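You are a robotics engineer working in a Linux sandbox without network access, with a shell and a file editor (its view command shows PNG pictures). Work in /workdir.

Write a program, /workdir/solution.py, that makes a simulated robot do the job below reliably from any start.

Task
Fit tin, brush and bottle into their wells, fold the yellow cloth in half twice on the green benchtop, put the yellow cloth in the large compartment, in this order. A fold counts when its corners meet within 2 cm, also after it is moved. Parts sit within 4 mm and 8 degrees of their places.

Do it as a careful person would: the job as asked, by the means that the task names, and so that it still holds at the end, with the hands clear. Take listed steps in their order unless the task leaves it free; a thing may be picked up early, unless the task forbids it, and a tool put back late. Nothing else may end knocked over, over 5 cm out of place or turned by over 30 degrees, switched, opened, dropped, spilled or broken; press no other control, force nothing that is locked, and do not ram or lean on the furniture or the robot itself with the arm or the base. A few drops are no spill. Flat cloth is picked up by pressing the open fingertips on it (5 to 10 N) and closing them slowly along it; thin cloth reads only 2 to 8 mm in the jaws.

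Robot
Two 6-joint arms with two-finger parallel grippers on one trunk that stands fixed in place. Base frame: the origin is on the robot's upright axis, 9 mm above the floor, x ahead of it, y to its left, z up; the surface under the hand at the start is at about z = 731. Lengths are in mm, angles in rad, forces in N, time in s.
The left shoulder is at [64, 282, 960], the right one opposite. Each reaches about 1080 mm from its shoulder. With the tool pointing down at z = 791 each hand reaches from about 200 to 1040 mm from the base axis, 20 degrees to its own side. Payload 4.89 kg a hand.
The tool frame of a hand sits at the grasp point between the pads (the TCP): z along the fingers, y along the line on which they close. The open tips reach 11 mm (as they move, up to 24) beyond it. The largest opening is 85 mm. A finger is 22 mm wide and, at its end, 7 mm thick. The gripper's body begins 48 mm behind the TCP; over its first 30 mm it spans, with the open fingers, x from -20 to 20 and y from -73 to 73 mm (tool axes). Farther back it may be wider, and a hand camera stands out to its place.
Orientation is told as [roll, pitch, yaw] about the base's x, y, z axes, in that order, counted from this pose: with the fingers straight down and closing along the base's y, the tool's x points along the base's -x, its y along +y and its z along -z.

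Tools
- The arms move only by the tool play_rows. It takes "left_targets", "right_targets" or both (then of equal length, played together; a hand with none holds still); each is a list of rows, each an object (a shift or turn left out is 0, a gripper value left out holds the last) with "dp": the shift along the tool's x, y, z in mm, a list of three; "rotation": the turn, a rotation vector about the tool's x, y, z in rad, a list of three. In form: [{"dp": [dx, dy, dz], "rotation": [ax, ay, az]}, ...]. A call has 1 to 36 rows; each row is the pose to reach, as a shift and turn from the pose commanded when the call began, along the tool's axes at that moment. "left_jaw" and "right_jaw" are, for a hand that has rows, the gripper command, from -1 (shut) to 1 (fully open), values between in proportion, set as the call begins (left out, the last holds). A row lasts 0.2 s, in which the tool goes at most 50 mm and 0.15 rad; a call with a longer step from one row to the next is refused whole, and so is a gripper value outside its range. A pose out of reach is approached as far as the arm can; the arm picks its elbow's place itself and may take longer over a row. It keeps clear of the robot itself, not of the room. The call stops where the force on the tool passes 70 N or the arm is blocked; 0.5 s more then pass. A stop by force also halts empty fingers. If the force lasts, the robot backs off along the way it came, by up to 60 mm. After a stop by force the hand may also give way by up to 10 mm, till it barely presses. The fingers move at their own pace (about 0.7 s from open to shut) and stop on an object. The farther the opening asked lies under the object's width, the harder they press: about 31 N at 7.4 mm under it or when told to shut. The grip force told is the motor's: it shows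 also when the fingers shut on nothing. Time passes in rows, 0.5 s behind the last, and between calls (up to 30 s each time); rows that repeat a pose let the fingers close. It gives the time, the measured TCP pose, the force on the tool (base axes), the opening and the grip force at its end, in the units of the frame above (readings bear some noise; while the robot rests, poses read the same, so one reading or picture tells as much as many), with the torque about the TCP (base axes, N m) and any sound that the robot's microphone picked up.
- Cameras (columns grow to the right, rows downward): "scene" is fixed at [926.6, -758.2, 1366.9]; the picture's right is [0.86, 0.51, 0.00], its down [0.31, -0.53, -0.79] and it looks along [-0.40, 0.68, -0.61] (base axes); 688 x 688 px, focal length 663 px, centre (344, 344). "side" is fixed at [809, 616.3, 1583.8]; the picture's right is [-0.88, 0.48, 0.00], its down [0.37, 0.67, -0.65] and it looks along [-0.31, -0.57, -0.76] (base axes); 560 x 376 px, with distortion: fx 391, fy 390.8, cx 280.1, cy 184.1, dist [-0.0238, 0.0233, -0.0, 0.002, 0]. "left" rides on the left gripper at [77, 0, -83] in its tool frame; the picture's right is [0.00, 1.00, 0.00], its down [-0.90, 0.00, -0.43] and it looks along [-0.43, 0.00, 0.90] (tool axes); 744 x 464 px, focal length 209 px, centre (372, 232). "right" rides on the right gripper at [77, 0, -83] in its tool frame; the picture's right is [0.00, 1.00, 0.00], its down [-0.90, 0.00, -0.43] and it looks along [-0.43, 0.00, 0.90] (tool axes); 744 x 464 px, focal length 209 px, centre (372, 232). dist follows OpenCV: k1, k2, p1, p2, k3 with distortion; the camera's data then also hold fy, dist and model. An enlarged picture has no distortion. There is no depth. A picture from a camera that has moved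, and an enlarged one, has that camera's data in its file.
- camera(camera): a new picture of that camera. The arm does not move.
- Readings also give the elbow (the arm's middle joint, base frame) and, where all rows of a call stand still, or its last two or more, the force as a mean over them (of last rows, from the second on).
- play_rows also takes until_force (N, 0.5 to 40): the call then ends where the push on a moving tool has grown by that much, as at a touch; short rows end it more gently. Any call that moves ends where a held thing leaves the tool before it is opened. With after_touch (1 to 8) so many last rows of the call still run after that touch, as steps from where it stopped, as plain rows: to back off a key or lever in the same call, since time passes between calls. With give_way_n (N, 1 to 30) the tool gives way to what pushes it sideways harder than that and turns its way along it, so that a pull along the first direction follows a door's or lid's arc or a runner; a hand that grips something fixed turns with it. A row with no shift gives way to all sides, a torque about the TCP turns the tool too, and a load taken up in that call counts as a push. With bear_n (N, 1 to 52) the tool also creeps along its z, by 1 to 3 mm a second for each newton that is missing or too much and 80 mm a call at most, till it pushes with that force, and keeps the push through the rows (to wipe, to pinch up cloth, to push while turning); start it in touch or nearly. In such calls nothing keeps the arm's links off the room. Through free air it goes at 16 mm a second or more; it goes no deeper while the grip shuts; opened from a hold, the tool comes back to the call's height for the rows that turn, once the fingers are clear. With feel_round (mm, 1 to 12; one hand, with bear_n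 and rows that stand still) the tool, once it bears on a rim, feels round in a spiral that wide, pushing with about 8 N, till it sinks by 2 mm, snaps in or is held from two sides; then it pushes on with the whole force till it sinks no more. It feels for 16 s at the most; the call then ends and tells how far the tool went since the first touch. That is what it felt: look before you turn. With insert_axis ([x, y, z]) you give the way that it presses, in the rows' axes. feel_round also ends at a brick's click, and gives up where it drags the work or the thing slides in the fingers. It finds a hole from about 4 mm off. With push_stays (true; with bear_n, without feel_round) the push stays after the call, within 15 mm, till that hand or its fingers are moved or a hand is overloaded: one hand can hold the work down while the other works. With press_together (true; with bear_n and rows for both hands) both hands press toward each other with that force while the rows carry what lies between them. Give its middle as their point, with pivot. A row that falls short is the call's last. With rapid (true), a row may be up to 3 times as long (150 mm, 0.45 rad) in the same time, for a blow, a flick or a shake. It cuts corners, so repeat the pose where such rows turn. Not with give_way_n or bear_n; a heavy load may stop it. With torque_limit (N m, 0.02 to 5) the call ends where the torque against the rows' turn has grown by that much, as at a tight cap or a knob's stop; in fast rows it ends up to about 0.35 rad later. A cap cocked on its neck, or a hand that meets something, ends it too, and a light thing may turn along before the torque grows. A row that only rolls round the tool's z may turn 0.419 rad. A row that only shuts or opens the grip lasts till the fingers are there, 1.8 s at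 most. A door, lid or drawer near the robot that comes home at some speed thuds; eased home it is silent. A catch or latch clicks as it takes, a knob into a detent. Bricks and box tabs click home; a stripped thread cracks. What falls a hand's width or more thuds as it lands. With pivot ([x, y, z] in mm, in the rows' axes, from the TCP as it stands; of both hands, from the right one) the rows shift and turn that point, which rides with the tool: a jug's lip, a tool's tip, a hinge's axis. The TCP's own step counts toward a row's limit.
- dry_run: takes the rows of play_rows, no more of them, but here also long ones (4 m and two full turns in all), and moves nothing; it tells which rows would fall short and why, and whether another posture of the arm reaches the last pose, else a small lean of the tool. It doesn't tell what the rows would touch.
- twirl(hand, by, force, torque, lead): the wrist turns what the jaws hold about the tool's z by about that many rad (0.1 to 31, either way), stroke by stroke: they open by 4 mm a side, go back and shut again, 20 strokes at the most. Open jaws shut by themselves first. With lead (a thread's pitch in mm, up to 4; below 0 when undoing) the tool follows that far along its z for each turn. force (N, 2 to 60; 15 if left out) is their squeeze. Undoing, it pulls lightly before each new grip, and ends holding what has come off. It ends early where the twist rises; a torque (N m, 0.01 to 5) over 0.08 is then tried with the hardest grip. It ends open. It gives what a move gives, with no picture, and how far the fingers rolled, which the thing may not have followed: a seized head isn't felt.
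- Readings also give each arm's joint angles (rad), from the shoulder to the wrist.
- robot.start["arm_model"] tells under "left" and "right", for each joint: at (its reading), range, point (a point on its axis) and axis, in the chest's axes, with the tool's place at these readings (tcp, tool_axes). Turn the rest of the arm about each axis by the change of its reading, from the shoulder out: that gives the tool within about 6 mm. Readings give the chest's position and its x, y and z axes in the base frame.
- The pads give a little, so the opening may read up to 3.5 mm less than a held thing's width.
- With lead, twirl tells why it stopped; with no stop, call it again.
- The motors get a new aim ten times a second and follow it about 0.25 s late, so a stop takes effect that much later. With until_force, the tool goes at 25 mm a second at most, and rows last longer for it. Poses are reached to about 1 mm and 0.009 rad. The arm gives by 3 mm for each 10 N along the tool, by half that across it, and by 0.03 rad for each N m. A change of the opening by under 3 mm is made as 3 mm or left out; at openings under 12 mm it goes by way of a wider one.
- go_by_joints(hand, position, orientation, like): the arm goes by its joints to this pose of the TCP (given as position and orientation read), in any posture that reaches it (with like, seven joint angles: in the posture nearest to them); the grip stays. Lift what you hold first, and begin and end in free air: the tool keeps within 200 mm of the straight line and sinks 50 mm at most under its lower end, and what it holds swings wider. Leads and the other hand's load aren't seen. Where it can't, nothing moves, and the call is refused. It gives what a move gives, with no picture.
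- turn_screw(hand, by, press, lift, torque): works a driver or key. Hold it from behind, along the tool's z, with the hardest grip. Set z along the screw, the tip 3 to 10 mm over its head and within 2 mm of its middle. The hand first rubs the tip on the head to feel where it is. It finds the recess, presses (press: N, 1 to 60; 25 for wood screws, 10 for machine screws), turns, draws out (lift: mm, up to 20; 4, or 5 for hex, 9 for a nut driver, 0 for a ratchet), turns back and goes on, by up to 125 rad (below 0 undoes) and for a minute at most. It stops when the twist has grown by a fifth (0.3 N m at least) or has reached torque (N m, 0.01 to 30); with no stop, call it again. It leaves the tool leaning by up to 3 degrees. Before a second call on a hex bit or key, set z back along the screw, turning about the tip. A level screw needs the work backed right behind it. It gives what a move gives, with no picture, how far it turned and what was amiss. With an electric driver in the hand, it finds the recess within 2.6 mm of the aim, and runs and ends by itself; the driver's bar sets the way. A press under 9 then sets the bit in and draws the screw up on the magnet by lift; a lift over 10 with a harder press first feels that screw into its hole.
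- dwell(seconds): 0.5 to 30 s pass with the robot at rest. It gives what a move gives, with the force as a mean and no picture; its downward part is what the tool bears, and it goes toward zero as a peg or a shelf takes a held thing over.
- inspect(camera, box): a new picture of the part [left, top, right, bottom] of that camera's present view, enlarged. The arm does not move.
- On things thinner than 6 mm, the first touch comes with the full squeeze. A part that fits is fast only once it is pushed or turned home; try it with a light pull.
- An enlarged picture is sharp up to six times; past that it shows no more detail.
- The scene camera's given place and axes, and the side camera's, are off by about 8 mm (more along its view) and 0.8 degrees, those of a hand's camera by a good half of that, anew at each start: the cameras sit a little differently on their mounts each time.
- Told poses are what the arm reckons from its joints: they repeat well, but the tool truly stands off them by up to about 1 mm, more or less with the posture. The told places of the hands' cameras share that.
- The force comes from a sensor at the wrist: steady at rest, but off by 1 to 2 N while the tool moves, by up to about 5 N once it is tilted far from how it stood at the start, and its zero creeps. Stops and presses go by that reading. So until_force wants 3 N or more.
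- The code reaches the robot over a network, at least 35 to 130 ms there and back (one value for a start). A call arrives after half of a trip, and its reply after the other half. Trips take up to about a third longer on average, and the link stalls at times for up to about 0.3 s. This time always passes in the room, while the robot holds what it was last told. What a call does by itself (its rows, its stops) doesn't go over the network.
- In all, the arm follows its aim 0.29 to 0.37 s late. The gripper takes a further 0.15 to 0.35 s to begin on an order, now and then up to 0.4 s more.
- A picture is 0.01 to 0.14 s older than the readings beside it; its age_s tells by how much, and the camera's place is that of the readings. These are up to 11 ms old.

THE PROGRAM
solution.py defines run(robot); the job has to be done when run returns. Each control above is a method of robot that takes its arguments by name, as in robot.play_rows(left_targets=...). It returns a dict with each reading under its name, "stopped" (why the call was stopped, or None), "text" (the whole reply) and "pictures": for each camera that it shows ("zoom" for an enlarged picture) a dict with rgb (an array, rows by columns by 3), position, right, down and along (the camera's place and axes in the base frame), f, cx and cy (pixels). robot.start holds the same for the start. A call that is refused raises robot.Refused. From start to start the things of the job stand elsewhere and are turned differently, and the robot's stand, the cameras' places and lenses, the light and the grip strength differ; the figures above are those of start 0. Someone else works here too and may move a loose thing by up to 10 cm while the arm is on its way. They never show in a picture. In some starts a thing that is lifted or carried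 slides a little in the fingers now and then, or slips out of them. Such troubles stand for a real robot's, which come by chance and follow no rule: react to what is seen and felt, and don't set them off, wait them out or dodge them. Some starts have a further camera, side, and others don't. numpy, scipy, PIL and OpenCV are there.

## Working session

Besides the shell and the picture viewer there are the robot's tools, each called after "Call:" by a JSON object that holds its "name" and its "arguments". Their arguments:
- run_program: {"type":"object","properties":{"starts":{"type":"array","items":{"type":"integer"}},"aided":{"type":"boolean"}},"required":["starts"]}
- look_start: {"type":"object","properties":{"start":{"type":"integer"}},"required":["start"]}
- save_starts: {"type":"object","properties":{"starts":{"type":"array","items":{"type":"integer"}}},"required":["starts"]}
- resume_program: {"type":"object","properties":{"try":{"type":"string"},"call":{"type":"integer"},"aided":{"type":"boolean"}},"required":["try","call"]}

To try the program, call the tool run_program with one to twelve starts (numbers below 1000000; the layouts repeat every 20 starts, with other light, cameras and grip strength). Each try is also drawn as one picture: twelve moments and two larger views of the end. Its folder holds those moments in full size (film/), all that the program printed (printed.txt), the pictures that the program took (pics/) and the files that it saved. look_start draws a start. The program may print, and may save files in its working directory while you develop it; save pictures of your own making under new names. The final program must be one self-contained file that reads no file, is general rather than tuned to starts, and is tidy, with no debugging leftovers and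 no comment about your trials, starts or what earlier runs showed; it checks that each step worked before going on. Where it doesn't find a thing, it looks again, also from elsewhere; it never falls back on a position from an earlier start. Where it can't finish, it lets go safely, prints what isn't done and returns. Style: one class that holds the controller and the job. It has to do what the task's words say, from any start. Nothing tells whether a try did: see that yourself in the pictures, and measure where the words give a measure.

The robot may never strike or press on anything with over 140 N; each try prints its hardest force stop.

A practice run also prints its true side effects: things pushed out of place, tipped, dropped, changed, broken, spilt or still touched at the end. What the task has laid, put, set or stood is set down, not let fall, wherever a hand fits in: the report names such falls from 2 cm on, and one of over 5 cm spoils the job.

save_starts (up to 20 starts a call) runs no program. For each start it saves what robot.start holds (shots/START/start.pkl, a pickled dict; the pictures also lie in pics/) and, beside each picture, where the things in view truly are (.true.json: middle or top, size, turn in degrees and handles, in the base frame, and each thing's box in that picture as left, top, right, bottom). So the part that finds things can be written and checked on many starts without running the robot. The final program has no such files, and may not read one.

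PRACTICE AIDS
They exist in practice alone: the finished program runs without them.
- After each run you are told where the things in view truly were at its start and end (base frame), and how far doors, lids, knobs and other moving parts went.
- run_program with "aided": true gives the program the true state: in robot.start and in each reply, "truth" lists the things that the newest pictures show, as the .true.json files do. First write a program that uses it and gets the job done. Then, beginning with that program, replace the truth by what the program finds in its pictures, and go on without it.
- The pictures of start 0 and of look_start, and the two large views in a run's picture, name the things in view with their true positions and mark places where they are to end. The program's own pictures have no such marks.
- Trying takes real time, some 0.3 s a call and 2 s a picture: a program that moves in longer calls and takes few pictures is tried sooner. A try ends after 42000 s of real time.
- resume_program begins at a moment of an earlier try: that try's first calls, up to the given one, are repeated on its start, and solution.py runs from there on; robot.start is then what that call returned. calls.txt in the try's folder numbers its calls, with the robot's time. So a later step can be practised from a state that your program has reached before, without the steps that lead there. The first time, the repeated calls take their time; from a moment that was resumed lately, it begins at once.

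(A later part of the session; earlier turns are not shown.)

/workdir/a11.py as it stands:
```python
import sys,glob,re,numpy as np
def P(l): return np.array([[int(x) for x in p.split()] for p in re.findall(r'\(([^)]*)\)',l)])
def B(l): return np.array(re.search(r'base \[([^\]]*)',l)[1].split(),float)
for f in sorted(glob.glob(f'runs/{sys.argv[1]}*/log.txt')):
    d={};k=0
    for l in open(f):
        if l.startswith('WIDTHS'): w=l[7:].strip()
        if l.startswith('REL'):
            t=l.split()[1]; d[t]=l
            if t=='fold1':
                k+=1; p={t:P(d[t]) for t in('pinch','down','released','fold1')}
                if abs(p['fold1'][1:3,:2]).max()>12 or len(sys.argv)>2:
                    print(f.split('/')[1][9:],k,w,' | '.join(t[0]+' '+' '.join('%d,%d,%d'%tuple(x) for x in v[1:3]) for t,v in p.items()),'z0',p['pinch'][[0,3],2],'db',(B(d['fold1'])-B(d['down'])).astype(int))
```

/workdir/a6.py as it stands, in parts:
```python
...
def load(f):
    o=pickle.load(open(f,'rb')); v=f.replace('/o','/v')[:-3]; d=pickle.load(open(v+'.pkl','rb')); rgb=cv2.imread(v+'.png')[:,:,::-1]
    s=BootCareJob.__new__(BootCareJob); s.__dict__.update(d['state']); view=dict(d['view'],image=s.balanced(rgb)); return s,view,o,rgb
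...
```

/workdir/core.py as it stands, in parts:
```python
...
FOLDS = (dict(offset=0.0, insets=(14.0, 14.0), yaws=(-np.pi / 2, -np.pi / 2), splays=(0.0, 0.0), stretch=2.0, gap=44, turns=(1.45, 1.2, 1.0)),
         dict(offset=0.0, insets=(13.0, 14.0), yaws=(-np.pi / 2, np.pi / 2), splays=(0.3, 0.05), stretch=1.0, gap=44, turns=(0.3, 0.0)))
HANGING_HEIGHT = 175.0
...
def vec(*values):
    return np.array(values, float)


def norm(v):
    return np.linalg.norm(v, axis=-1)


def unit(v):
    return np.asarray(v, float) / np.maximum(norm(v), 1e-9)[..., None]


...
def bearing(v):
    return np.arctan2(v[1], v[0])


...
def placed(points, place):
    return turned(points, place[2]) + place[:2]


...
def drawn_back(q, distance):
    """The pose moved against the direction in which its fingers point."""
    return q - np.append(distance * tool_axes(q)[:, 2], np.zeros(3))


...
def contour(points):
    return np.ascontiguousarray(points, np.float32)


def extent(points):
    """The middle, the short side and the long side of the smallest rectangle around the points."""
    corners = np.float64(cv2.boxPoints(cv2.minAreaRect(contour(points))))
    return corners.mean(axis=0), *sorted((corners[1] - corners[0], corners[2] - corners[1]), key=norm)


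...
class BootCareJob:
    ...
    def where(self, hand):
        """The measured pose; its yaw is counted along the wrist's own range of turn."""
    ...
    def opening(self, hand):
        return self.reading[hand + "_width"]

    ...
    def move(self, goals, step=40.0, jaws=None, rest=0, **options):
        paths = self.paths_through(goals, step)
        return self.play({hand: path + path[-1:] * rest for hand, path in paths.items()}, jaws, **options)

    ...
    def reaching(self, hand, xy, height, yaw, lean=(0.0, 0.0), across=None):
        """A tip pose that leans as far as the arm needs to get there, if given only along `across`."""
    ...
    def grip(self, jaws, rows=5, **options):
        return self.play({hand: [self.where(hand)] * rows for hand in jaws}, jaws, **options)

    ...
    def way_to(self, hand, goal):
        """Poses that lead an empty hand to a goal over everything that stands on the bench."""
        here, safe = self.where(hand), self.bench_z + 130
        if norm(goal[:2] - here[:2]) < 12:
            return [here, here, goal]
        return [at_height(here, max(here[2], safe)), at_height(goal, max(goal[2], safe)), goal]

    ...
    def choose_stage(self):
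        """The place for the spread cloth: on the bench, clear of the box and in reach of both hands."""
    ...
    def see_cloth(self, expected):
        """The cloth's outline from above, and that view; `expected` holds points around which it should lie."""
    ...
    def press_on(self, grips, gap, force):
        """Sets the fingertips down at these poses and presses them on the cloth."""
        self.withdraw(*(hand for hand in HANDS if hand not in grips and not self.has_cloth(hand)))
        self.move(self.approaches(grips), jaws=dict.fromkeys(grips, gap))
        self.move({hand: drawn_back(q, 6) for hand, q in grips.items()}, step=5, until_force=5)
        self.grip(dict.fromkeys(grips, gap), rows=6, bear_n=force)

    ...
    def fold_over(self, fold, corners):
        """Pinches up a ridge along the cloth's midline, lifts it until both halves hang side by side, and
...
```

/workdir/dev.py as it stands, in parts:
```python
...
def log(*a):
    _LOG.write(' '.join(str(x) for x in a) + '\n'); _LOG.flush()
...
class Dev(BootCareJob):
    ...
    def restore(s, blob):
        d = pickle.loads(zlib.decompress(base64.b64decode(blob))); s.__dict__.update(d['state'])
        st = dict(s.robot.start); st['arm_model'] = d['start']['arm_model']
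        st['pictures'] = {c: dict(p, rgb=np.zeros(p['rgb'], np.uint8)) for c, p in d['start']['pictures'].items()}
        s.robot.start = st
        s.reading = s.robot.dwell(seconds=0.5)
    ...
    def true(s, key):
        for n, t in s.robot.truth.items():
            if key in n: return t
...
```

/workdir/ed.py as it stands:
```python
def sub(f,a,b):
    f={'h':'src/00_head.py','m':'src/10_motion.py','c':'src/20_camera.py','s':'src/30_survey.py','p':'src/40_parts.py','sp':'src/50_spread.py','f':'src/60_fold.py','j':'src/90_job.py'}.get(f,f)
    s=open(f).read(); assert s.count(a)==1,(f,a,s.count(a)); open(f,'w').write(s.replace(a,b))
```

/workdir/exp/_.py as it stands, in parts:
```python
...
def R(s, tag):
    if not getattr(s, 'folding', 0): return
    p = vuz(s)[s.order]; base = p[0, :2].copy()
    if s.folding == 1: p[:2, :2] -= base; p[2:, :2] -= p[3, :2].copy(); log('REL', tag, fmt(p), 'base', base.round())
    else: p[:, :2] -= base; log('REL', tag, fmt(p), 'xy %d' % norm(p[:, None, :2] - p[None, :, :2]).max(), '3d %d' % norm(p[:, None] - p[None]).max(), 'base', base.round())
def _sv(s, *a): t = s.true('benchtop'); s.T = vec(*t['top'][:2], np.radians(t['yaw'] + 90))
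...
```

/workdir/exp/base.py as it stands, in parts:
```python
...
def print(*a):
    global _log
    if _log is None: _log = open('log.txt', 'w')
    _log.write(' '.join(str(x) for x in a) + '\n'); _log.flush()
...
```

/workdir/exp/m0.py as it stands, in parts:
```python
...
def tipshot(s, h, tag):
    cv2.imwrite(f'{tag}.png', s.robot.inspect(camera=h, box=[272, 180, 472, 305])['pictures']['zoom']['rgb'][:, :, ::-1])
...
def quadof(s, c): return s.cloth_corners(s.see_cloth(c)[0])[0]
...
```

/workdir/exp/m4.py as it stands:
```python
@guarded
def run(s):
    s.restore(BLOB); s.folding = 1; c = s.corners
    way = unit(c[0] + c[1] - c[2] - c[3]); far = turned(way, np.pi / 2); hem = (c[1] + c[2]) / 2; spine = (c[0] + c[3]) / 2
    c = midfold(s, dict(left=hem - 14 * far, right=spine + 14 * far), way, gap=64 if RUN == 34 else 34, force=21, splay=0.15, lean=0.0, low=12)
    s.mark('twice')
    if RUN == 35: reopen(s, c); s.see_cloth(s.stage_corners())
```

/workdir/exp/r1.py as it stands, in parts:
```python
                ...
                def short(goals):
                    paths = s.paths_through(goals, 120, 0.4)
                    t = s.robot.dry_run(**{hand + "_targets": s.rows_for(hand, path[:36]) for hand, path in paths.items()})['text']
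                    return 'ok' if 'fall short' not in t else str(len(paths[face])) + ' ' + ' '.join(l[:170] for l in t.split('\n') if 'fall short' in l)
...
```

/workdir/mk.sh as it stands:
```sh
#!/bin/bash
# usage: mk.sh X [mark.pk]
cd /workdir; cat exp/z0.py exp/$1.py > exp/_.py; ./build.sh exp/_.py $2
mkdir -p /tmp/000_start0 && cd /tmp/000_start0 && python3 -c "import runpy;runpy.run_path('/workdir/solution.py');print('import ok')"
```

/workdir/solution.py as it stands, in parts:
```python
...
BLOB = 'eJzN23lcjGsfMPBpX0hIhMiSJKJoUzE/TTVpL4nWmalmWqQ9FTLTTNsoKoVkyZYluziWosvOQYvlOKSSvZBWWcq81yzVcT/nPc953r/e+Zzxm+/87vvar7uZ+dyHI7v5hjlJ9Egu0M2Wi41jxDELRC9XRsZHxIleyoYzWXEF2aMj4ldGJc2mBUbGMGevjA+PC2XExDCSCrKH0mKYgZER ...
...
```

View /workdir/view/m.jpg

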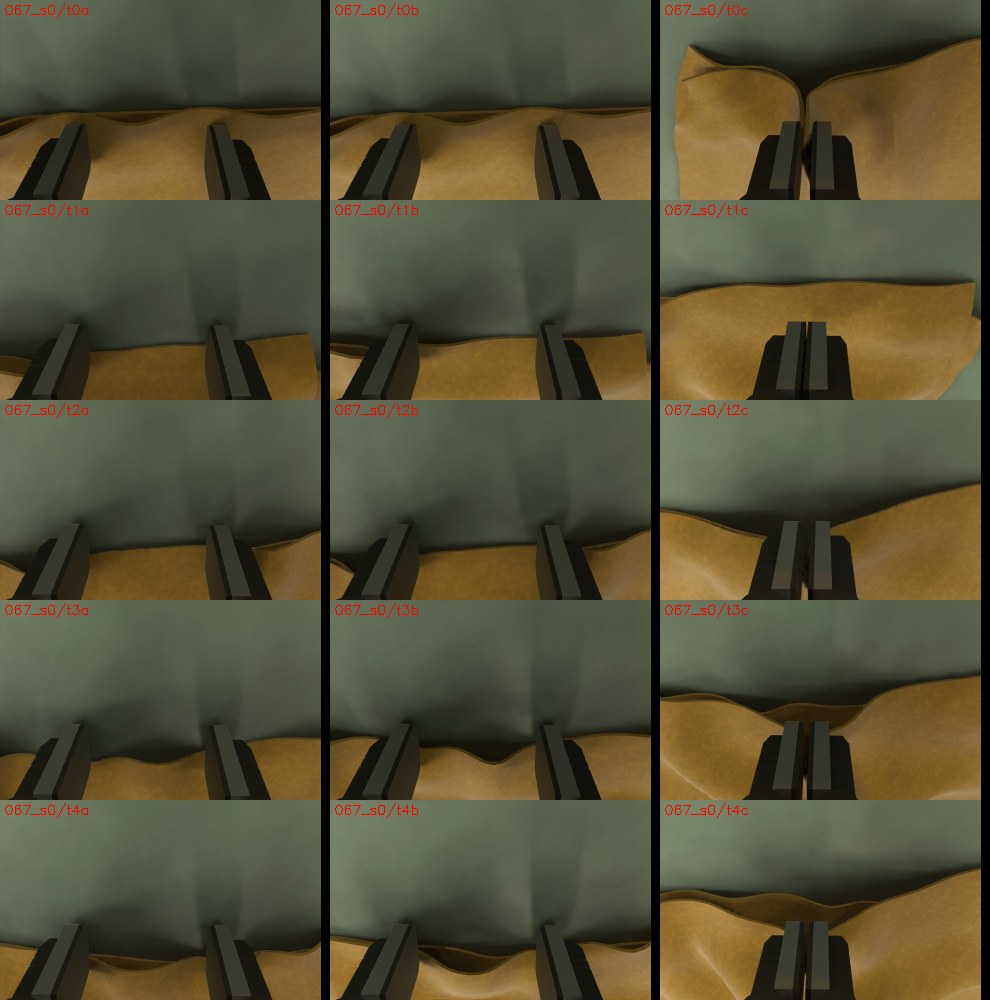

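```bash
cd /workdir && python3 a12.py 065; ls runs/065_start0 | head -50
```

```text
0 S4 F1 -5,3,1 -9,-3,13 z0,0 v123 <o1 0 hem 13 0.3 o2 0> w[4.3,4.0] | F2 12/25 z3 -12,5,1 -10,3,26 -4,8,4 v140 | B 27/31 z10 -19,-15,6 8,-18,22 4,0,11 v152
0 S7 F1 -4,3,9 -3,2,1 z0,0 v295 <o1 0 hem 20 0.3 o2 0> w[2.9,3.6] | F2 99/99 v312 | B 96/96 v324
1 S6  [0. 1.2 0.7] F1 -12,20,18 -5,3,13 z1,1 v172 <o1 0 hem 20 0.3 o2 0> w[2.5,3.7] | F2 81/82 v189 | B 76/78 v201
1 S7  [0. 1.2 0.7] F1 14,13,20 19,9,19 z17,1 v337 <o1 0 hem 13 0.05 o2 0> w[2.8,4.0] | F2 100/102 v354
10 S5 F1 1,25,19 -4,4,4 z1,1 v133 <o1 3 hem 20 0.3 o2 3> w[2.3,3.5] | F2 65/65 v150
10 S6 F1 6,9,6 2,-25,22 z9,10 v285 <o1 3 hem 13 0.05 o2 3> w[3.5,3.5] | F2 35/36 z2 -3,-3,3 -11,4,29 -25,25,7 v302 | B 34/39 z5 -11,-4,5 4,-17,32 -31,-14,12 v314
13 S14 F1 8,31,1 19,15,9 z1,1 v333 <o1 0 hem 20 0.3 o2 0> w[4.7,3.1] | F2 23/26 z1 -22,0,2 -2,8,16 -8,-15,5 v350 | B 27/27 z7 -12,-17,11 4,1,22 15,-15,8 v363
2 S6 F1 -3,-3,14 -6,-1,16 z1,1 v170 <o1 0 hem 13 0.05 o2 0> w[2.6,3.2] | F2 69/69 v187 | B 103/104 v199
2 S11 F1 -6,11,8 -5,3,3 z11,1 v421 <o1 3 hem 13 0.3 o2 0> w[5.1,3.8] | F2 23/23 z1 -23,1,3 -2,5,6 0,5,2 v438 | B 27/27 z5 -10,-15,9 11,-2,11 10,3,8 v450
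3 S7 F1 -8,-1,3 -11,2,13 z1,1 v167 <o1 3 hem 13 0.3 o2 0> w[2.8,3.6] | F2 59/59 v184 | B 72/74 v196
3 S10 F1 -4,-1,1 -10,-1,14 z1,7 v402 <o1 3 hem 20 0.3 o2 0> w[2.4,3.6] | F2 65/65 v419 | B 72/73 v431
4 S6 F1 3,-1,16 -6,-19,5 z0,0 v144 <o1 3 hem 20 0.3 o2 0> w[4.5,3.5] | F2 43/44 z1 -38,-8,0 4,1,7 2,9,0 v161 | B 8/11 z10 -4,-6,4 4,-3,13 -4,0,11 v174
4 S8 F1 2,30,12 16,16,0 z0,0 v349 <o1 3 hem 13 0.05 o2 0> w[4.5,2.8] | F2 48/48 v366 | B 39/39 z8 -39,4,4 -32,22,8 -30,20,4 v379
5 S7 F1 4,-7,24 -1,0,10 z1,1 v198 <o1 3 hem 13 0.05 o2 0> w[4.8,3.1] | F2 46/47 v215 | B 15/17 z11 -6,-4,11 7,-1,22 6,6,10 v228
5 S9 F1 -18,1,1 -16,7,9 z5,1 v445 <o1 0 hem 13 0.3 o2 3> LOST
6 S4  None LOST
6 S7  None LOST
6 S7  None LOST
7 S7 F1 -35,34,1 -8,3,9 z2,1 v156 <o1 0 hem 20 0.3 o2 3> w[4.0,3.6] | F2 27/28 z6 4,21,1 -5,27,13 14,24,10 v173 | B 24/25 z12 -20,13,5 -21,2,20 -13,18,19 v186
7 S6 F1 -8,0,18 -16,-8,23 z1,1 v331 <o1 0 hem 13 0.05 o2 3> w[2.3,4.0] | F2 60/60 v348 | B 93/93 v361
8 S4 F1 3,3,1 0,4,11 z1,9 v114 <o1 0 hem 13 0.05 o2 3> w[5.5,3.6] | F2 20/20 z2 -15,-1,7 3,3,10 6,-2,9 v131 | B 22/22 z11 -5,-12,14 8,-2,17 13,2,17 v143
8 S10 F1 -31,10,1 -1,4,1 z2,1 v345 <o1 3 hem 13 0.3 o2 3> w[4.8,4.1] | F2 14/14 z1 -10,5,6 -4,11,4 3,9,5 v362 | B 18/18 z6 -10,-2,10 3,-3,14 7,4,11 v374
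9 S11 F1 -31,32,1 -21,-9,3 z3,1 v284 <o1 3 hem 13 0.3 o2 3> w[2.5,5.3] | F2 139/139 v301
calls.txt
film
film.png
log.txt
mark_flat0.pk
mark_flat1.pk
mark_once0.pk
mark_once1.pk
mark_parts.pk
mark_twice0.pk
mark_twice1.pk
o035.pk
o051.pk
o067.pk
o108.pk
o123.pk
o140.pk
o152.pk
o156.pk
o169.pk
o185.pk
o201.pk
o230.pk
o247.pk
o263.pk
o280.pk
o295.pk
o312.pk
o324.pk
pics
printed.txt
solution.py
tip0l.png
tip0r.png
tip1l.png
tip1r.png
twice0.png
twice1.png
v003.pkl
v003.png
v005.pkl
v005.png
v007.pkl
v007.png
v009.pkl
v009.png
v012.pkl
v012.png
v014.pkl
v014.png
```

```bash
cd /workdir && cat dev.py | head -120; cat src/20_camera.py
```

```text
# ---------------- development harness (not part of the final program)
import pickle, time, traceback, functools, base64, zlib
np.set_printoptions(precision=2, suppress=True, linewidth=220)
_LOG = open('log.txt', 'w')
def log(*a):
    _LOG.write(' '.join(str(x) for x in a) + '\n'); _LOG.flush()
def brief(x):
    if isinstance(x, dict) and 'image' in x: return f"<view {x.get('n')}>"
    if isinstance(x, dict): return '{' + ', '.join(f'{k}:{brief(v)}' for k, v in x.items()) + '}'
    if isinstance(x, np.ndarray): return str(x).replace('\n', '') if x.size <= 16 else f'<{x.shape}>'
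    if isinstance(x, (tuple, list)): return '(' + ', '.join(brief(v) for v in x[:8]) + ')'
    if isinstance(x, (float, np.floating)): return '%.2f' % x
    if callable(x): return 'fn'
    return str(x)
class Spy:
    def __init__(s, robot):
        s.robot = robot; s.start = robot.start; s.Refused = robot.Refused; s.n = 0; s.truth = {}; s.pic = None; s.note(robot.start)
    def note(s, r):
        for x in r.get('truth') or []: s.truth[x['name']] = x
        if r.get('pictures'): s.pic = list(r['pictures'].values())[0]
    def __getattr__(s, name):
        def call(**kw):
            r = getattr(s.robot, name)(**kw); s.n += 1; s.note(r)
            if r.get('stopped') and 'as much as was asked' not in r['stopped']: log('   STOP', s.n, r['stopped'])
            extra = [l for l in r['text'].split('\n') if 'sound' in l or 'heard' in l or 'short' in l or 'felt' in l]
            if extra and name != 'dry_run': log('   TEXT', s.n, [l[:10] + l[l.find('('):][:75] if '(' in l else l for l in extra])
            return r
        return call
class Dev(BootCareJob):
    depth = 0
    def __init__(s, robot):
        super().__init__(Spy(robot))
    def state(s): return {k: v for k, v in s.__dict__.items() if k not in ('robot', 'reading', 'depth') and not callable(v)}
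    def mark(s, tag):
        pickle.dump(dict(state=s.state(), call=s.robot.n, start={k: ({c: {a: (b if a != 'rgb' else b.shape) for a, b in p.items()} for c, p in v.items()} if k == 'pictures' else v) for k, v in s.robot.start.items() if k in ('arm_model', 'pictures')}), open(f'mark_{tag}.pk', 'wb')); log('MARK', tag, 'call', s.robot.n)
    def restore(s, blob):
        d = pickle.loads(zlib.decompress(base64.b64decode(blob))); s.__dict__.update(d['state'])
        st = dict(s.robot.start); st['arm_model'] = d['start']['arm_model']
        st['pictures'] = {c: dict(p, rgb=np.zeros(p['rgb'], np.uint8)) for c, p in d['start']['pictures'].items()}
        s.robot.start = st
        s.reading = s.robot.dwell(seconds=0.5)
    def look(s, hand, *a, **k):
        v = super().look(hand, *a, **k); v['n'] = s.robot.n
        cv2.imwrite(f'v{s.robot.n:03d}.png', s.robot.pic['rgb'][:, :, ::-1])
        pickle.dump(dict(view={k: x for k, x in v.items() if k != 'image'}, truth=dict(s.robot.truth), state=s.state(), where={h: s.where(h) for h in HANDS}, width={h: s.opening(h) for h in HANDS}), open(f'v{s.robot.n:03d}.pkl', 'wb'))
        return v
    def true(s, key):
        for n, t in s.robot.truth.items():
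            if key in n: return t
    def tell(s, key):
        t = s.true(key)
        return '' if not t else str({k: t[k] for k in ('centre', 'yaw', 'tilt', 'own_corners', 'lies_open', 'top_z', 'top') if k in t}).replace('.0', '').replace("'", '')
def trace(*names):
    for name in names:
        def make(name, f):
            @functools.wraps(f)
            def g(s, *a, **k):
                s.depth += 1
                try: r = f(s, *a, **k)
                finally: s.depth -= 1
                key = next((x for x in a if isinstance(x, str) and x in PARTS), None)
                log(' ' * s.depth + f"[{s.robot.n} {s.reading['time']:.0f}s] {name}({', '.join(brief(x) for x in a)}) -> {brief(r)}", s.tell(key) if key else '')
                return r
            return g
        setattr(Dev, name, make(name, getattr(Dev, name)))
def guarded(f):
    def run(robot):
        s = Dev(robot); t = time.time()
        try: f(s)
        except Exception: log(traceback.format_exc()); print(traceback.format_exc().strip().split('\n')[-1][:200])
        log('END', s.reading['time'], 'real', time.time() - t, 'cpu', time.process_time())
    return run
def cheat(s):
    t = s.true('benchtop'); s.bench_z = t['top'][2]; a = np.radians(t['yaw'] + 90)
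    s.bench = placed(rectangle((345, 610)), vec(*t['top'][:2], a))
    s.box = vec(*(vec(*s.true('care box')['centre'][:2]) + 103 * heading(a)), a)
    s.T = vec(*t['top'][:2], a)
def tplace(s, name):
    t = s.true(name); return vec(*t['centre'][:2], np.radians(t['yaw']))
def after(name, g):
    f = getattr(Dev, name)
    def w(s, *a, **k):
        r = f(s, *a, **k); g(s, r, *a); return r
    setattr(Dev, name, w)
def before(name, g):
    f = getattr(Dev, name)
    def w(s, *a, **k):
        g(s, *a); return f(s, *a, **k)
    setattr(Dev, name, w)
    # --------------------------------------------------------------- cameras

    @staticmethod
    def remounted(view, mount):
        """The view with its camera shifted and turned by `mount`, in the camera's own axes."""
        return dict(view, position=view["position"] + view["axes"] @ mount[:3],
                    axes=view["axes"] @ Rotation.from_rotvec(mount[3:]).as_matrix())

    def calibrated(self, view):
        return self.remounted(dict(view, **view["told"]), self.mount[view["hand"]])

    @staticmethod
    def project(view, xy, z):
        points = np.concatenate([xy, np.broadcast_to(z, xy.shape[:-1])[..., None]], -1)
        seen = (points - view["position"]) @ view["axes"]
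        return view["centre"] + view["f"] * seen[..., :2] / np.maximum(seen[..., 2:], 1.0)

    @staticmethod
    def on_plane(view, pixels, z):
        rays = (pixels - view["centre"]) / view["f"] @ view["axes"][:, :2].T + view["axes"][:, 2]
        drop = np.asarray(z - view["position"][2])[..., None]
        return view["position"][:2] + rays[..., :2] * drop / rays[..., 2:]

    @staticmethod
    def balanced(rgb):
        """The picture scaled so that the bench, its greenest large area, reads (1, 1, 1)."""
        image = cv2.GaussianBlur(np.float32(rgb), (0, 0), 0.7) + 6
        colours = cv2.resize(image, None, fx=0.2, fy=0.2, interpolation=cv2.INTER_AREA).reshape(-1, 3)
        colours = colours[colours[:, 1] > 0.45 * np.percentile(colours[:, 1], 85)]
        tint = np.log(colours[:, ::2] / colours[:, 1:2])
        bench = tint[:, 0] <= np.percentile(tint[:, 0], 15)
        for _ in range(3):
            distance = norm(tint - np.median(tint[bench], axis=0))
            bench = distance <= max(0.05, np.percentile(distance, 2))
        return image / np.median(colours[bench], axis=0)

    def look(self, hand, area=None, z=None):
        """A picture from a hand's camera, enlarged to the points `area` at height z if given."""
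        if area is None:
            picture = self.robot.camera(camera=hand)["pictures"][hand]
        else:
            whole, here = self.robot.start["pictures"][hand], self.where(hand)
            size = vec(*whole["rgb"].shape[1::-1])
            axes = tool_axes(here)
            camera = dict(position=here[:3] + axes @ vec(77, 0, -83), f=whole["f"], centre=size / 2,
                          axes=axes @ np.array([[0, -0.902, -0.432], [1, 0, 0], [0, -0.432, 0.902]]))
            pixels = self.project(self.remounted(camera, self.mount[hand]), area, z)
            low = np.clip(pixels.min(axis=0) - 3, 0, size - 40)
            high = np.clip(pixels.max(axis=0) + 3, low + 40, size)
            picture = self.robot.inspect(camera=hand, box=[int(v) for v in (*low, *high)])["pictures"]["zoom"]
        told = dict(position=vec(*picture["position"]),
                    axes=np.array([picture["right"], picture["down"], picture["along"]], float).T)
        return self.calibrated(dict(hand=hand, told=told, f=picture["f"], image=self.balanced(picture["rgb"]),
                                    centre=vec(picture["cx"], picture["cy"]) - 0.5))

    def vantage(self, hand, xy, height, yaw=None, spare=25.0):
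        """A pose whose camera looks at xy from `height` over the bench, or from as near as it gets."""
        yaw = self.arm_bearing(hand, xy) if yaw is None else yaw
        ahead, homeward = heading(yaw), unit(self.arm_base(hand) + vec(450, 0) - xy)
        for shortfall in np.arange(0, 900, 10):
            eye = xy + shortfall * homeward
            q = pose(eye, self.bench_z + height, yaw, ahead * 0.9 * np.arctan2((xy - eye) @ ahead, height))
            q[:3] -= tool_axes(q) @ vec(77, 0, -83)
            if self.spare_reach(hand, q) > spare:
                break
        return q

    def plan_view(self, view, middle, half, z, cell):
        """The picture laid onto a level plane: its colours, and the point that each cell stands for."""
        xs, ys = (np.arange(m - h, m + h + cell / 2, cell) for m, h in zip(middle, np.broadcast_to(half, 2)))
        points = np.dstack(np.meshgrid(xs, ys, indexing="ij"))
        pixels = np.float32(self.project(view, points, z))
        blur = 0.4 * cell * view["f"] / norm(view["position"] - [*middle, z])
        image = cv2.GaussianBlur(view["image"], (0, 0), blur) if blur > 0.6 else view["image"]
        colours = cv2.remap(image, pixels[..., 0], pixels[..., 1], cv2.INTER_LINEAR, borderValue=(0.01,) * 3)
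        return colours, points

    @staticmethod
    def region(polygon, points):
        """The mask of a plan view's cells that lie within a polygon."""
        cells = (polygon - points[0, 0]) / (points[1, 1] - points[0, 0])
        return cv2.fillPoly(np.zeros(points.shape[:2], np.uint8), [np.int32(np.round(cells[:, ::-1]))], 1) > 0

    @staticmethod
    def tints(colours):
        """Masks for the bench's green and for the colours of the things on it."""
        red, green, blue = np.moveaxis(np.log(colours), -1, 0)
        a, b = red - green, blue - green
        hue = np.degrees(np.arctan2(b - 0.12, a - 0.16))
        lit = colours.max(axis=-1) > 0.25
        warm = lit & (a - b > 0.2) & (a > 0.1)
        return dict(bench=(abs(a) < 0.075) & (abs(b) < 0.12) & (green > -0.9), warm=warm,
                    red=warm & (a > 0.45) & (hue > np.where(a > 0.62, -48, -36)), blue=lit & (b - a > 0.33),
                    pale=~warm & (a > 0.08) & (green > -0.3), dark=colours.max(axis=-1) < 0.62,
                    redness=a, yellowness=-b)

    @staticmethod
    def blobs(mask, points, least):
        """The outlines of a mask's patches of at least `least` square mm, largest first."""
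        contours = cv2.findContours(np.uint8(mask), cv2.RETR_EXTERNAL, cv2.CHAIN_APPROX_NONE)[0]
        outlines = [np.float32(points[c[:, 0, 1], c[:, 0, 0]]) for c in contours]
        return sorted((o for o in outlines if cv2.contourArea(o) >= least), key=cv2.contourArea, reverse=True)

    @staticmethod
    def outline(half, middle=(0.0, 0.0), inward=False):
        """Points and normals [x, y, nx, ny] along a circle, or a rectangle if the halves differ."""
        if half[0] == half[1]:
            normals = np.array([heading(a) for a in np.linspace(0, 2 * np.pi, 40, endpoint=False)])
            points = normals * half[0]
        else:
            corners = rectangle(half)
            sides = np.roll(corners, -1, axis=0) - corners
            shares = np.linspace(0.2, 0.8, 14) if min(half) < 30 else np.linspace(0.05, 0.95, 24)
            points = (corners[:, None] + sides[:, None] * shares[:, None]).reshape(-1, 2)
            normals = np.repeat(unit(turned(sides, -np.pi / 2)), len(shares), axis=0)
        return np.hstack([points + middle, -normals if inward else normals])

    def find_edges(self, view, image, outline, place, z, span):
        """The pixels where `image` falls most steeply along the normals of a placed outline."""
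        points, normals = placed(outline[:, :2], place), turned(outline[:, 2:], place[2])
        steps = np.linspace(-span, span, 61)
        pixels = self.project(view, points[:, None] + steps[:, None] * normals[:, None], np.reshape(z, (-1, 1)))
        profile = ndimage.map_coordinates(image, [pixels[..., 1], pixels[..., 0]], order=1, mode="nearest")
        fall = -ndimage.gaussian_filter1d(profile, 2.0, axis=1, order=1, mode="nearest")
        near_peak = abs(np.arange(len(steps)) - fall.argmax(axis=1)[:, None]) <= 9
        weight = np.maximum(fall - 0.6 * fall.max(axis=1, keepdims=True), 0) * near_peak + 1e-9
        offsets = weight @ steps / weight.sum(axis=1)
        return self.project(view, points + offsets[:, None] * normals, z)

    def edge_errors(self, view, edges, outline, place, z):
        gaps = self.on_plane(view, edges, z) - placed(outline[:, :2], place)
        return (gaps * turned(outline[:, 2:], place[2])).sum(axis=1)

    def fit_outline(self, view, image, outline, place, z, spans):
        """Fits a level outline to a picture's edges. Gives its place, the height that its size
        speaks for, the edges, and the share of them that lie on it."""
        guess = vec(*place, z)
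        for span in spans:
            edges = self.find_edges(view, image, outline, guess[:3], guess[3], span)
            start = guess

            def errors(x):
                return np.append(self.edge_errors(view, edges, outline, x[:3], x[3]), 0.01 * (x - start))

            guess = least_squares(errors, start, loss="cauchy", f_scale=span / 6, x_scale=[1, 1, 0.02, 3]).x
        return guess[:3], guess[3], edges, np.mean(abs(errors(guess)[:-4]) < 0.6)
```

```bash
cd /workdir && python3 a11.py 060 | cut -c1-260; python3 - <<'E'
import glob,json
for n in range(20):
    f=glob.glob(f'shots/{n}/pics/*scene*.true.json') or glob.glob(f'shots/{n}/*scene*.true.json')
    d=json.load(open(f[0])); d=d if isinstance(d,list) else d.get('things',d)
    print(n,[(t['top'][:2],t['yaw']) for t in d if 'compartment' in t['name']],end='; ')
E
```

```text
21 3 [4.3, 2.4] p 280,8,1 280,28,16 | d 35,-1,11 36,16,27 | r -14,-7,18 -14,27,1 | f -20,-2,13 -22,13,3 z0 [1 1] db [-3 -1]
21 4 [2.4, 2.4] p 276,11,1 282,25,15 | d 29,4,12 36,10,25 | r 18,-2,9 64,9,23 | f -19,-1,14 -16,12,3 z0 [9 3] db [-4 -4]
21 6 [2.4, 1.6] p 273,-2,1 282,-3,11 | d 35,4,13 25,-7,22 | r 20,-7,23 -4,-5,13 | f 15,-2,26 -1,-6,15 z0 [1 8] db [-14   1]
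21 7 [7.9, 2.4] p 261,4,3 261,13,1 | d 34,1,20 40,4,10 | r 17,-13,4 28,-2,8 | f -9,-14,15 -22,1,14 z0 [1 8] db [-23   1]
21 8 [1.9, 1.9] p 285,-27,0 276,-22,1 | d 52,-22,5 40,-8,10 | r -4,-21,23 -16,22,11 | f -23,-14,5 -25,10,10 z0 [1 1] db [-2  3]
21 10 [1.6, 2.4] p 261,33,16 273,44,16 | d 20,19,26 36,21,26 | r -13,0,7 -18,26,9 | f -11,2,3 -23,15,4 z0 [25  1] db [-19  13]
21 11 [2.4, 2.4] p 279,-6,1 281,-3,16 | d 31,0,11 31,-2,25 | r 20,-8,22 -1,-5,12 | f 14,-7,22 0,-5,9 z0 [1 8] db [-7 -2]
22 6 [1.6, 2.6] p 278,-9,16 280,8,12 | d 29,0,25 38,6,23 | r -24,0,-3 -13,12,-19 | f -18,-1,-12 -11,12,-27 z0 [0 8] db [-6 -2]
26 1 [2.4, 1.6] p 279,35,0 260,48,23 | d 32,10,11 33,24,27 | r 35,8,8 27,38,21 | f -25,3,7 -10,38,6 z0 [1 7] db [-3  0]
26 2 [2.4, 2.0] p 276,-6,3 281,-7,14 | d 28,6,13 30,1,22 | r 20,-4,18 -1,-3,15 | f 13,-3,19 -1,-3,15 z0 [12 11] db [-12   4]
26 3 [1.6, 2.0] p 280,-22,25 277,-8,1 | d 37,-9,35 23,-7,13 | r 33,-44,21 33,-5,19 | f -1,-39,5 -16,-4,-1 z0 [10 10] db [-13  -2]
26 4 [2.4, 1.6] p 280,4,1 275,12,0 | d 30,5,10 39,3,6 | r 15,4,6 53,1,13 | f -23,5,2 -16,9,-15 z0 [ 1 12] db [-4 -2]
26 5 [2.4, 2.4] p 273,-22,13 270,-2,21 | d 27,-16,23 30,7,28 | r -5,-12,5 -16,12,-18 | f -7,-7,11 12,17,-54 z0 [ 1 20] db [-4  6]
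26 6 [2.4, 2.0] p 274,-41,13 264,-29,15 | d 33,-17,24 24,-7,24 | r -2,-39,31 20,11,34 | f -30,-11,6 -24,8,-20 z0 [ 1 19] db [-4  0]
26 7 [2.4, 2.0] p 281,7,1 270,13,0 | d 32,7,11 36,3,8 | r -8,-1,20 -23,10,-9 | f -20,4,15 -20,14,-10 z0 [ 1 12] db [-5 -1]
26 8 [2.4, 1.6] p 279,5,1 276,17,21 | d 34,4,12 40,18,26 | r 9,4,8 48,13,23 | f -28,-1,12 6,24,25 z0 [1 7] db [-4  2]
26 9 [2.0, 6.4] p 280,-39,24 255,-22,12 | d 32,-11,34 25,-5,26 | r -3,-7,1 -26,8,5 | f -1,-2,1 -31,11,4 z0 [ 1 17] db [-7 -1]
28 2 [1.9, 2.3] p 275,-11,33 278,-4,2 | d 35,-6,37 32,-7,12 | r -16,-10,9 10,-5,20 | f -18,-8,9 7,-7,17 z0 [11 12] db [-7  2]
28 5 [2.3, 2.3] p 270,22,10 283,22,2 | d 26,2,19 42,-4,12 | r -28,-5,7 13,4,18 | f -29,-4,2 -7,1,19 z0 [17  2] db [-8 -1]
28 7 [2.3, 1.9] p 276,13,2 272,24,20 | d 29,1,11 33,8,28 | r 5,-11,25 12,14,3 | f 4,-10,25 -3,13,4 z0 [ 2 11] db [-10   0]
30 3 [2.4, 1.6] p 274,17,13 277,38,30 | d 28,7,23 34,6,40 | r -26,-11,9 1,2,8 | f -28,-13,7 3,2,10 z0 [7 0] db [-25  -3]
30 4 [2.0, 2.4] p 282,-14,3 279,14,14 | d 47,-8,12 30,3,25 | r 6,-22,15 -1,-8,11 | f -5,-15,11 -2,-6,3 z0 [6 8] db [-3  4]
30 5 [2.4, 2.4] p 275,-37,13 274,-22,13 | d 30,-14,20 28,-8,23 | r -2,-11,11 -6,-11,16 | f -2,-6,7 -5,-13,14 z0 [6 1] db [-7  0]
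30 6 [2.0, 1.6] p 281,-17,3 278,-15,0 | d 47,-9,12 27,-10,10 | r 33,-24,25 27,1,6 | f -12,-14,1 -29,4,14 z0 [ 0 14] db [-19   8]
30 7 [2.0, 1.6] p 282,-15,9 280,-3,0 | d 32,-4,19 31,-2,10 | r 13,-6,7 -7,8,10 | f 14,-4,6 -8,7,6 z0 [0 3] db [-14   2]
31 2 [1.6, 1.3] p 280,17,1 282,13,4 | d 29,13,11 32,-1,15 | r 21,9,15 21,6,6 | f 10,-1,13 21,7,5 z0 [12  5] db [-10   5]
0 [([644.0, -351.0], -86.0)]; 1 [([674.0, -402.0], -84.0)]; 2 [([494.0, -558.0], -103.0)]; 3 [([521.0, -357.0], -85.0)]; 4 [([663.0, -260.0], -83.0)]; 5 [([650.0, -222.0], -78.0)]; 6 [([712.0, -166.0], -77.0)]; 7 [([526.0, -307.0], -81.0)]; 8 [([479.0, -455.0], -102.0)]; 9 [([501.0, -475.0], -96.0)]; 10 [([536.0, -401.0], -92.0)]; 11 [([640.0, -285.0], -85.0)]; 12 [([467.0, -492.0], -96.0)]; 13 [([535.0, -534.0], -104.0)]; 14 [([497.0, -535.0], -100.0)]; 15 [([480.0, -483.0], -99.0)]; 16 [([625.0, -272.0], -80.0)]; 17 [([564.0, -282.0], -84.0)]; 18 [([471.0, -483.0], -97.0)]; 19 [([570.0, -299.0], -82.0)]; 
```

```bash
cd /workdir && for r in 057 058 059 060; do for f in runs/${r}_*/log.txt; do awk -v f=$f '/^REL fold2|^REL pull/{a=$0} /^REL stowed/{print substr(f,6,12), a, "=>", $0}' $f; done; done | sed 's/REL //g; s/base \[[^]]*\]//g' | cut -c1-190 | head -40
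```

```text
059_start0/l fold2 (0 0 4) (3 4 4) (-2 6 6) (1 1 15) xy 6 3d 11  => stowed (0 0 7) (5 1 11) (3 4 13) (6 -5 21) xy 9 3d 16 
060_start21/ fold2 (0 0 1) (-1 1 8) (1 12 8) (3 6 18) xy 12 3d 18  => stowed (0 0 5) (2 0 13) (6 13 14) (8 2 18) xy 14 3d 17 
060_start21/ pulled (0 0 4) (-23 -13 -2) (-36 4 -3) (0 -2 27) xy 36 3d 46  => stowed (0 0 7) (-19 -1 5) (-24 7 6) (12 -11 31) xy 40 3d 47 
060_start22/ fold2 (0 0 11) (7 -1 5) (19 18 7) (12 11 8) xy 26 3d 26  => stowed (0 0 14) (8 3 11) (22 19 17) (15 10 17) xy 29 3d 29 
060_start22/ pulled (0 0 0) (4 2 1) (-4 9 10) (5 1 21) xy 12 3d 21  => stowed (0 0 4) (5 1 5) (2 0 20) (12 -8 26) xy 14 3d 26 
060_start22/ fold2 (0 0 0) (-7 -2 0) (-11 10 0) (-16 -7 12) xy 17 3d 21  => stowed (0 0 4) (-1 -4 5) (1 1 7) (3 -20 19) xy 21 3d 25 
060_start23/ fold2 (0 0 1) (1 1 2) (-7 10 4) (-8 5 14) xy 12 3d 15  => stowed (0 0 5) (4 -1 7) (2 3 13) (1 -6 18) xy 9 3d 14 
060_start24/ fold2 (0 0 2) (-3 -2 2) (-8 5 4) (1 5 13) xy 9 3d 13  => stowed (0 0 14) (-1 -2 14) (-6 3 16) (-4 -1 19) xy 6 3d 6 
060_start26/ fold2 (0 0 4) (-1 -2 6) (5 13 4) (4 3 17) xy 16 3d 16  => stowed (0 0 10) (9 -6 21) (20 5 10) (14 -8 20) xy 20 3d 20 
060_start26/ fold2 (0 0 1) (1 4 5) (21 10 13) (2 11 20) xy 22 3d 25  => stowed (0 0 5) (4 1 10) (22 6 20) (6 4 25) xy 22 3d 27 
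060_start27/ fold2 (0 0 1) (-4 -2 2) (-7 -8 3) (-9 7 6) xy 14 3d 14  => stowed (0 0 7) (-1 -2 8) (-3 0 8) (-4 6 15) xy 8 3d 10 
060_start28/ fold2 (0 0 2) (-2 0 3) (-1 11 8) (0 5 15) xy 11 3d 13  => stowed (0 0 6) (3 -3 7) (10 -1 19) (11 -13 22) xy 17 3d 23 
060_start28/ fold2 (0 0 2) (0 -4 4) (-3 4 7) (6 -6 21) xy 13 3d 20  => stowed (0 0 7) (1 -4 9) (1 4 11) (7 -15 26) xy 20 3d 25 
060_start29/ fold2 (0 0 1) (2 5 1) (0 15 1) (4 11 9) xy 15 3d 15  => stowed (0 0 5) (3 2 6) (8 8 6) (10 0 15) xy 11 3d 14 
060_start30/ fold2 (0 0 0) (-3 1 1) (3 16 11) (8 13 11) xy 16 3d 19  => stowed (0 0 4) (-2 -6 6) (19 3 17) (17 -4 16) xy 22 3d 25 
060_start30/ fold2 (0 0 0) (14 0 1) (-6 -1 5) (4 -1 11) xy 20 3d 20  => stowed (0 0 4) (16 -7 6) (3 -9 15) (9 -18 16) xy 19 3d 23 
060_start31/ fold2 (0 0 0) (3 3 0) (4 18 9) (7 11 16) xy 18 3d 20  => stowed (0 0 4) (4 1 5) (10 11 14) (10 -1 22) xy 14 3d 20 
060_start31/ fold2 (0 0 2) (3 2 2) (-5 3 3) (-9 1 12) xy 12 3d 15  => stowed (0 0 9) (2 5 9) (1 2 11) (-3 -4 18) xy 10 3d 13 
060_start33/ fold2 (0 0 6) (3 8 6) (4 10 7) (3 8 9) xy 10 3d 10  => stowed (0 0 13) (4 6 12) (9 4 12) (10 0 14) xy 10 3d 10 
```

```bash
cd /workdir && cat ed.py && python3 - <<'E'
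from ed import sub
sub('h','''turns=(1.45, 1.2, 1.0)),''','''turns=(1.1, 0.9, 0.7)),''')
sub('h','''HANGING_HEIGHT = 175.0
LAYING_WAY = ((85, 145, 0.0), (40, 105, 0.25), (-45, 30, 0.9), (-62, 15, 1.0))''','''LAYING_WAY = ((165, 170, 0.5), (135, 142, 0.6), (80, 122, 0.8), (20, 90, 1.0), (-38, 42, 1.0), (-62, 15, 1.0))''')
sub('f','''        stops = [(start, 0, 0), (start, 40, 0)]
        stops += [(place, HANGING_HEIGHT, 0) for place in np.linspace(start, vec(*placed((95, 0), end), end[2]), 7)]
        stops += [(vec(*placed((ahead, 0), end), end[2]), height, laid) for ahead, height, laid in LAYING_WAY]
''','''        laying = [vec(*placed((ahead, 0), end), end[2], height, laid) for ahead, height, laid in LAYING_WAY]
        swing = np.linspace(vec(*start, laying[0][3], 0), laying[0], 7)
        stops = [(stop[:3], *stop[3:]) for stop in (vec(*start, 0, 0), vec(*start, 40, 0), *swing, *laying[1:])]
''')
sub('f','''((1, 2, 8), (2, -len(LAYING_WAY), 20), (-len(LAYING_WAY), None, 15))''','''((1, 2, 8), (2, 9, 20), (9, None, 15))''')
E
cat exp/m0.py - > exp/m4.py <<'E'
def trial(s, p, n, deep, tilt, force, gap):
    q = s.reaching('left', p + (deep + 11) * n, 11 * tilt, bearing(n), tilt * n, n)
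    s.press_on({'left': q}, gap, force)
    ok = s.grip({'left': 0}, rows=7, bear_n=force); w = s.opening('left')
    log('TRIAL', deep, tilt, force, gap, '->', w, ok)
    s.grip({'left': gap}, bear_n=force); s.move({'left': drawn_back(q, 35)}, step=17)
@guarded
def run(s):
    s.restore(BLOB); s.cycle = 0; s.folding = 0; s.picks = {}; _sv(s); s.choose_stage()
    c = quadof(s, s.corners); s.fold_over(FOLDS[0], c)
    s.approaches = lambda G: {h: (s.way_to(h, drawn_back(q, 100)) if norm((s.where(h) - q)[:3]) > 80 else []) + [drawn_back(q, 25)] for h, q in G.items()}
    for share, tries in ((0.5, ((3, 0.3, 18, 44),) * 3), (0.32, ((3, 0.3, 7, 44),) * 3), (0.68, ((6, 0.3, 25, 44),) * 3), (0.15, ((3, 0.15, 18, 44),) * 3), (0.85, ((3, 0.3, 12, 44),) * 3)):
        o = s.see_cloth(c)[0]; c = np.float64(cv2.boxPoints(cv2.minAreaRect(contour(o)))); m, short, long = extent(o)
        n = unit(short) * -np.sign(short[1]); p = m - n * norm(short) / 2 + (share - 0.5) * long; p = o[norm(o - p).argmin()]
        for a in tries: trial(s, p, n, *a)
        tipshot(s, 'left', f't{share}'); R(s, 'after')
E
./mk.sh m4 runs/020_start0/mark_flat.pk && python3 names.py core.py
```

```text
def sub(f,a,b):
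    f={'h':'src/00_head.py','m':'src/10_motion.py','c':'src/20_camera.py','s':'src/30_survey.py','p':'src/40_parts.py','sp':'src/50_spread.py','f':'src/60_fold.py','j':'src/90_job.py'}.get(f,f)
    s=open(f).read(); assert s.count(a)==1,(f,a,s.count(a)); open(f,'w').write(s.replace(a,b))
import ok
undefined attrs []
unused methods ['__init__', 'run']
undefined names ['trouble']
unused top ['PINCH_GAP', 'PINCH_DEPTH', 'run']
```

Call:
{"name": "resume_program", "arguments": {"try": "020_start0", "call": 259, "aided": true}}

```text
start 0: the program ran to its end; ended at 1094 s after 134 calls; force stops 0; side effects: none; picture: runs/068_start0/film.png
truly, at the start (base frame, mm): red balm tin middle [557.0, 405.0, 743.0], turned 30.0 degrees; boot brush middle [581.0, 296.0, 745.0], turned 75.0 degrees; small oil bottle middle [532.0, 163.0, 764.0], turned -27.0 degrees; yellow cloth middle [764.0, 230.0, 752.0], its own corners [[713.0, 371.0, 736.0], [737.0, 219.0, 731.0], [889.0, 146.0, 731.0], [675.0, 188.0, 731.0]], 28% lying open; green benchtop top [816.0, -4.0, 731.0], turned -86.0 degrees; large compartment top [644.0, -351.0, 735.0], turned -86.0 degrees; black care box middle [684.0, -348.0, 746.0], turned -86.0 degrees
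truly, at the end (base frame, mm): red balm tin middle [557.0, 405.0, 743.0], turned 30.0 degrees; boot brush middle [476.0, 543.0, 745.0], turned 35.0 degrees; small oil bottle middle [576.0, 549.0, 764.0], turned 20.0 degrees; yellow cloth middle [688.0, -8.0, 735.0], its own corners [[827.0, 22.0, 741.0], [606.0, 106.0, 763.0], [606.0, 123.0, 731.0], [840.0, -7.0, 740.0]], 47% lying open; green benchtop top [816.0, -4.0, 731.0], turned -86.0 degrees; large compartment top [644.0, -351.0, 735.0], turned -86.0 degrees; black care box middle [684.0, -348.0, 746.0], turned -86.0 degrees
```

```bash
cd /workdir && cut -c1-160 runs/068_start0/log.txt | grep -v STOP
```

```text
SEE [4 745s] (-7 -124 0) (-6 188 9) (-306 190 11) (-318 -111 7) open 1.0 quad [316. 310. 313. 316.] stray 8 [6. 3. 8. 7.]
plan [0.  1.1 0.7]
WIDTHS [3.2, 2.9]
REL pinch (0 0 10) (265 -8 9) (275 -14 0) (0 0 8) base [-286.  194.]
REL down (0 0 0) (-6 -6 13) (0 4 7) (0 0 6) base [-242.  117.]
W [2.9, 2.9]
REL fold1 (0 0 0) (-6 -7 13) (0 4 6) (0 0 6) base [-242.  117.]
SEE [19 793s] (31 -21 6) (-249 111 13) (-242 117 0) (30 -25 6) open 0.52 quad [159. 317. 157. 319.] stray 7 [1. 6. 7. 2.]
TRIAL 3 0.3 18 44 -> 6.5 True
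TRIAL 3 0.3 18 44 -> 7.2 True
TRIAL 3 0.3 18 44 -> 7.2 True
REL after (0 0 0) (-3 -6 13) (-5 19 3) (0 0 7) base [-220.  121.]
SEE [42 852s] (26 1 3) (-224 115 13) (-220 121 0) (31 -18 7) open 0.5 quad [319. 163. 297. 158.] stray 14 [10.  8. 14.  2.]
TRIAL 3 0.3 7 44 -> 2.9 True
TRIAL 3 0.3 7 44 -> 3.6 True
TRIAL 3 0.3 7 44 -> 8.5 True
REL after (0 0 0) (10 -15 15) (-4 18 2) (0 0 8) base [-228.  126.]
SEE [66 911s] (24 10 2) (-218 111 15) (-228 126 0) (28 -8 8) open 0.49 quad [316. 163. 298. 154.] stray 16 [16.  6. 14.  2.]
TRIAL 6 0.3 25 44 -> 7.9 True
TRIAL 6 0.3 25 44 -> 5.9 True
TRIAL 6 0.3 25 44 -> 4.0 True
REL after (0 0 0) (9 -14 14) (-10 19 0) (0 0 9) base [-206.  129.]
SEE [90 979s] (-6 33 0) (-196 115 14) (-206 129 0) (4 15 9) open 0.45 quad [321. 166. 251. 159.] stray 33 [16. 33.  3.  3.]
TRIAL 3 0.15 18 44 -> 5.6 True
TRIAL 3 0.15 18 44 -> 3.2 True
TRIAL 3 0.15 18 44 -> 7.2 True
REL after (0 0 0) (-1 -17 33) (-7 20 0) (0 0 8) base [-201.  141.]
SEE [114 1042s] (10 29 0) (-202 124 32) (-201 141 0) (17 10 8) open 0.46 quad [320. 162. 266. 160.] stray 22 [13. 22.  4.  3.]
TRIAL 3 0.3 12 44 -> 2.9 True
TRIAL 3 0.3 12 44 -> 2.0 True
TRIAL 3 0.3 12 44 -> 2.0 True
REL after (0 0 0) (-1 -17 32) (-11 30 10) (0 0 9) base [-201.  141.]
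END 1093.7 real 944.3758351802826 cpu 2.765163029
```

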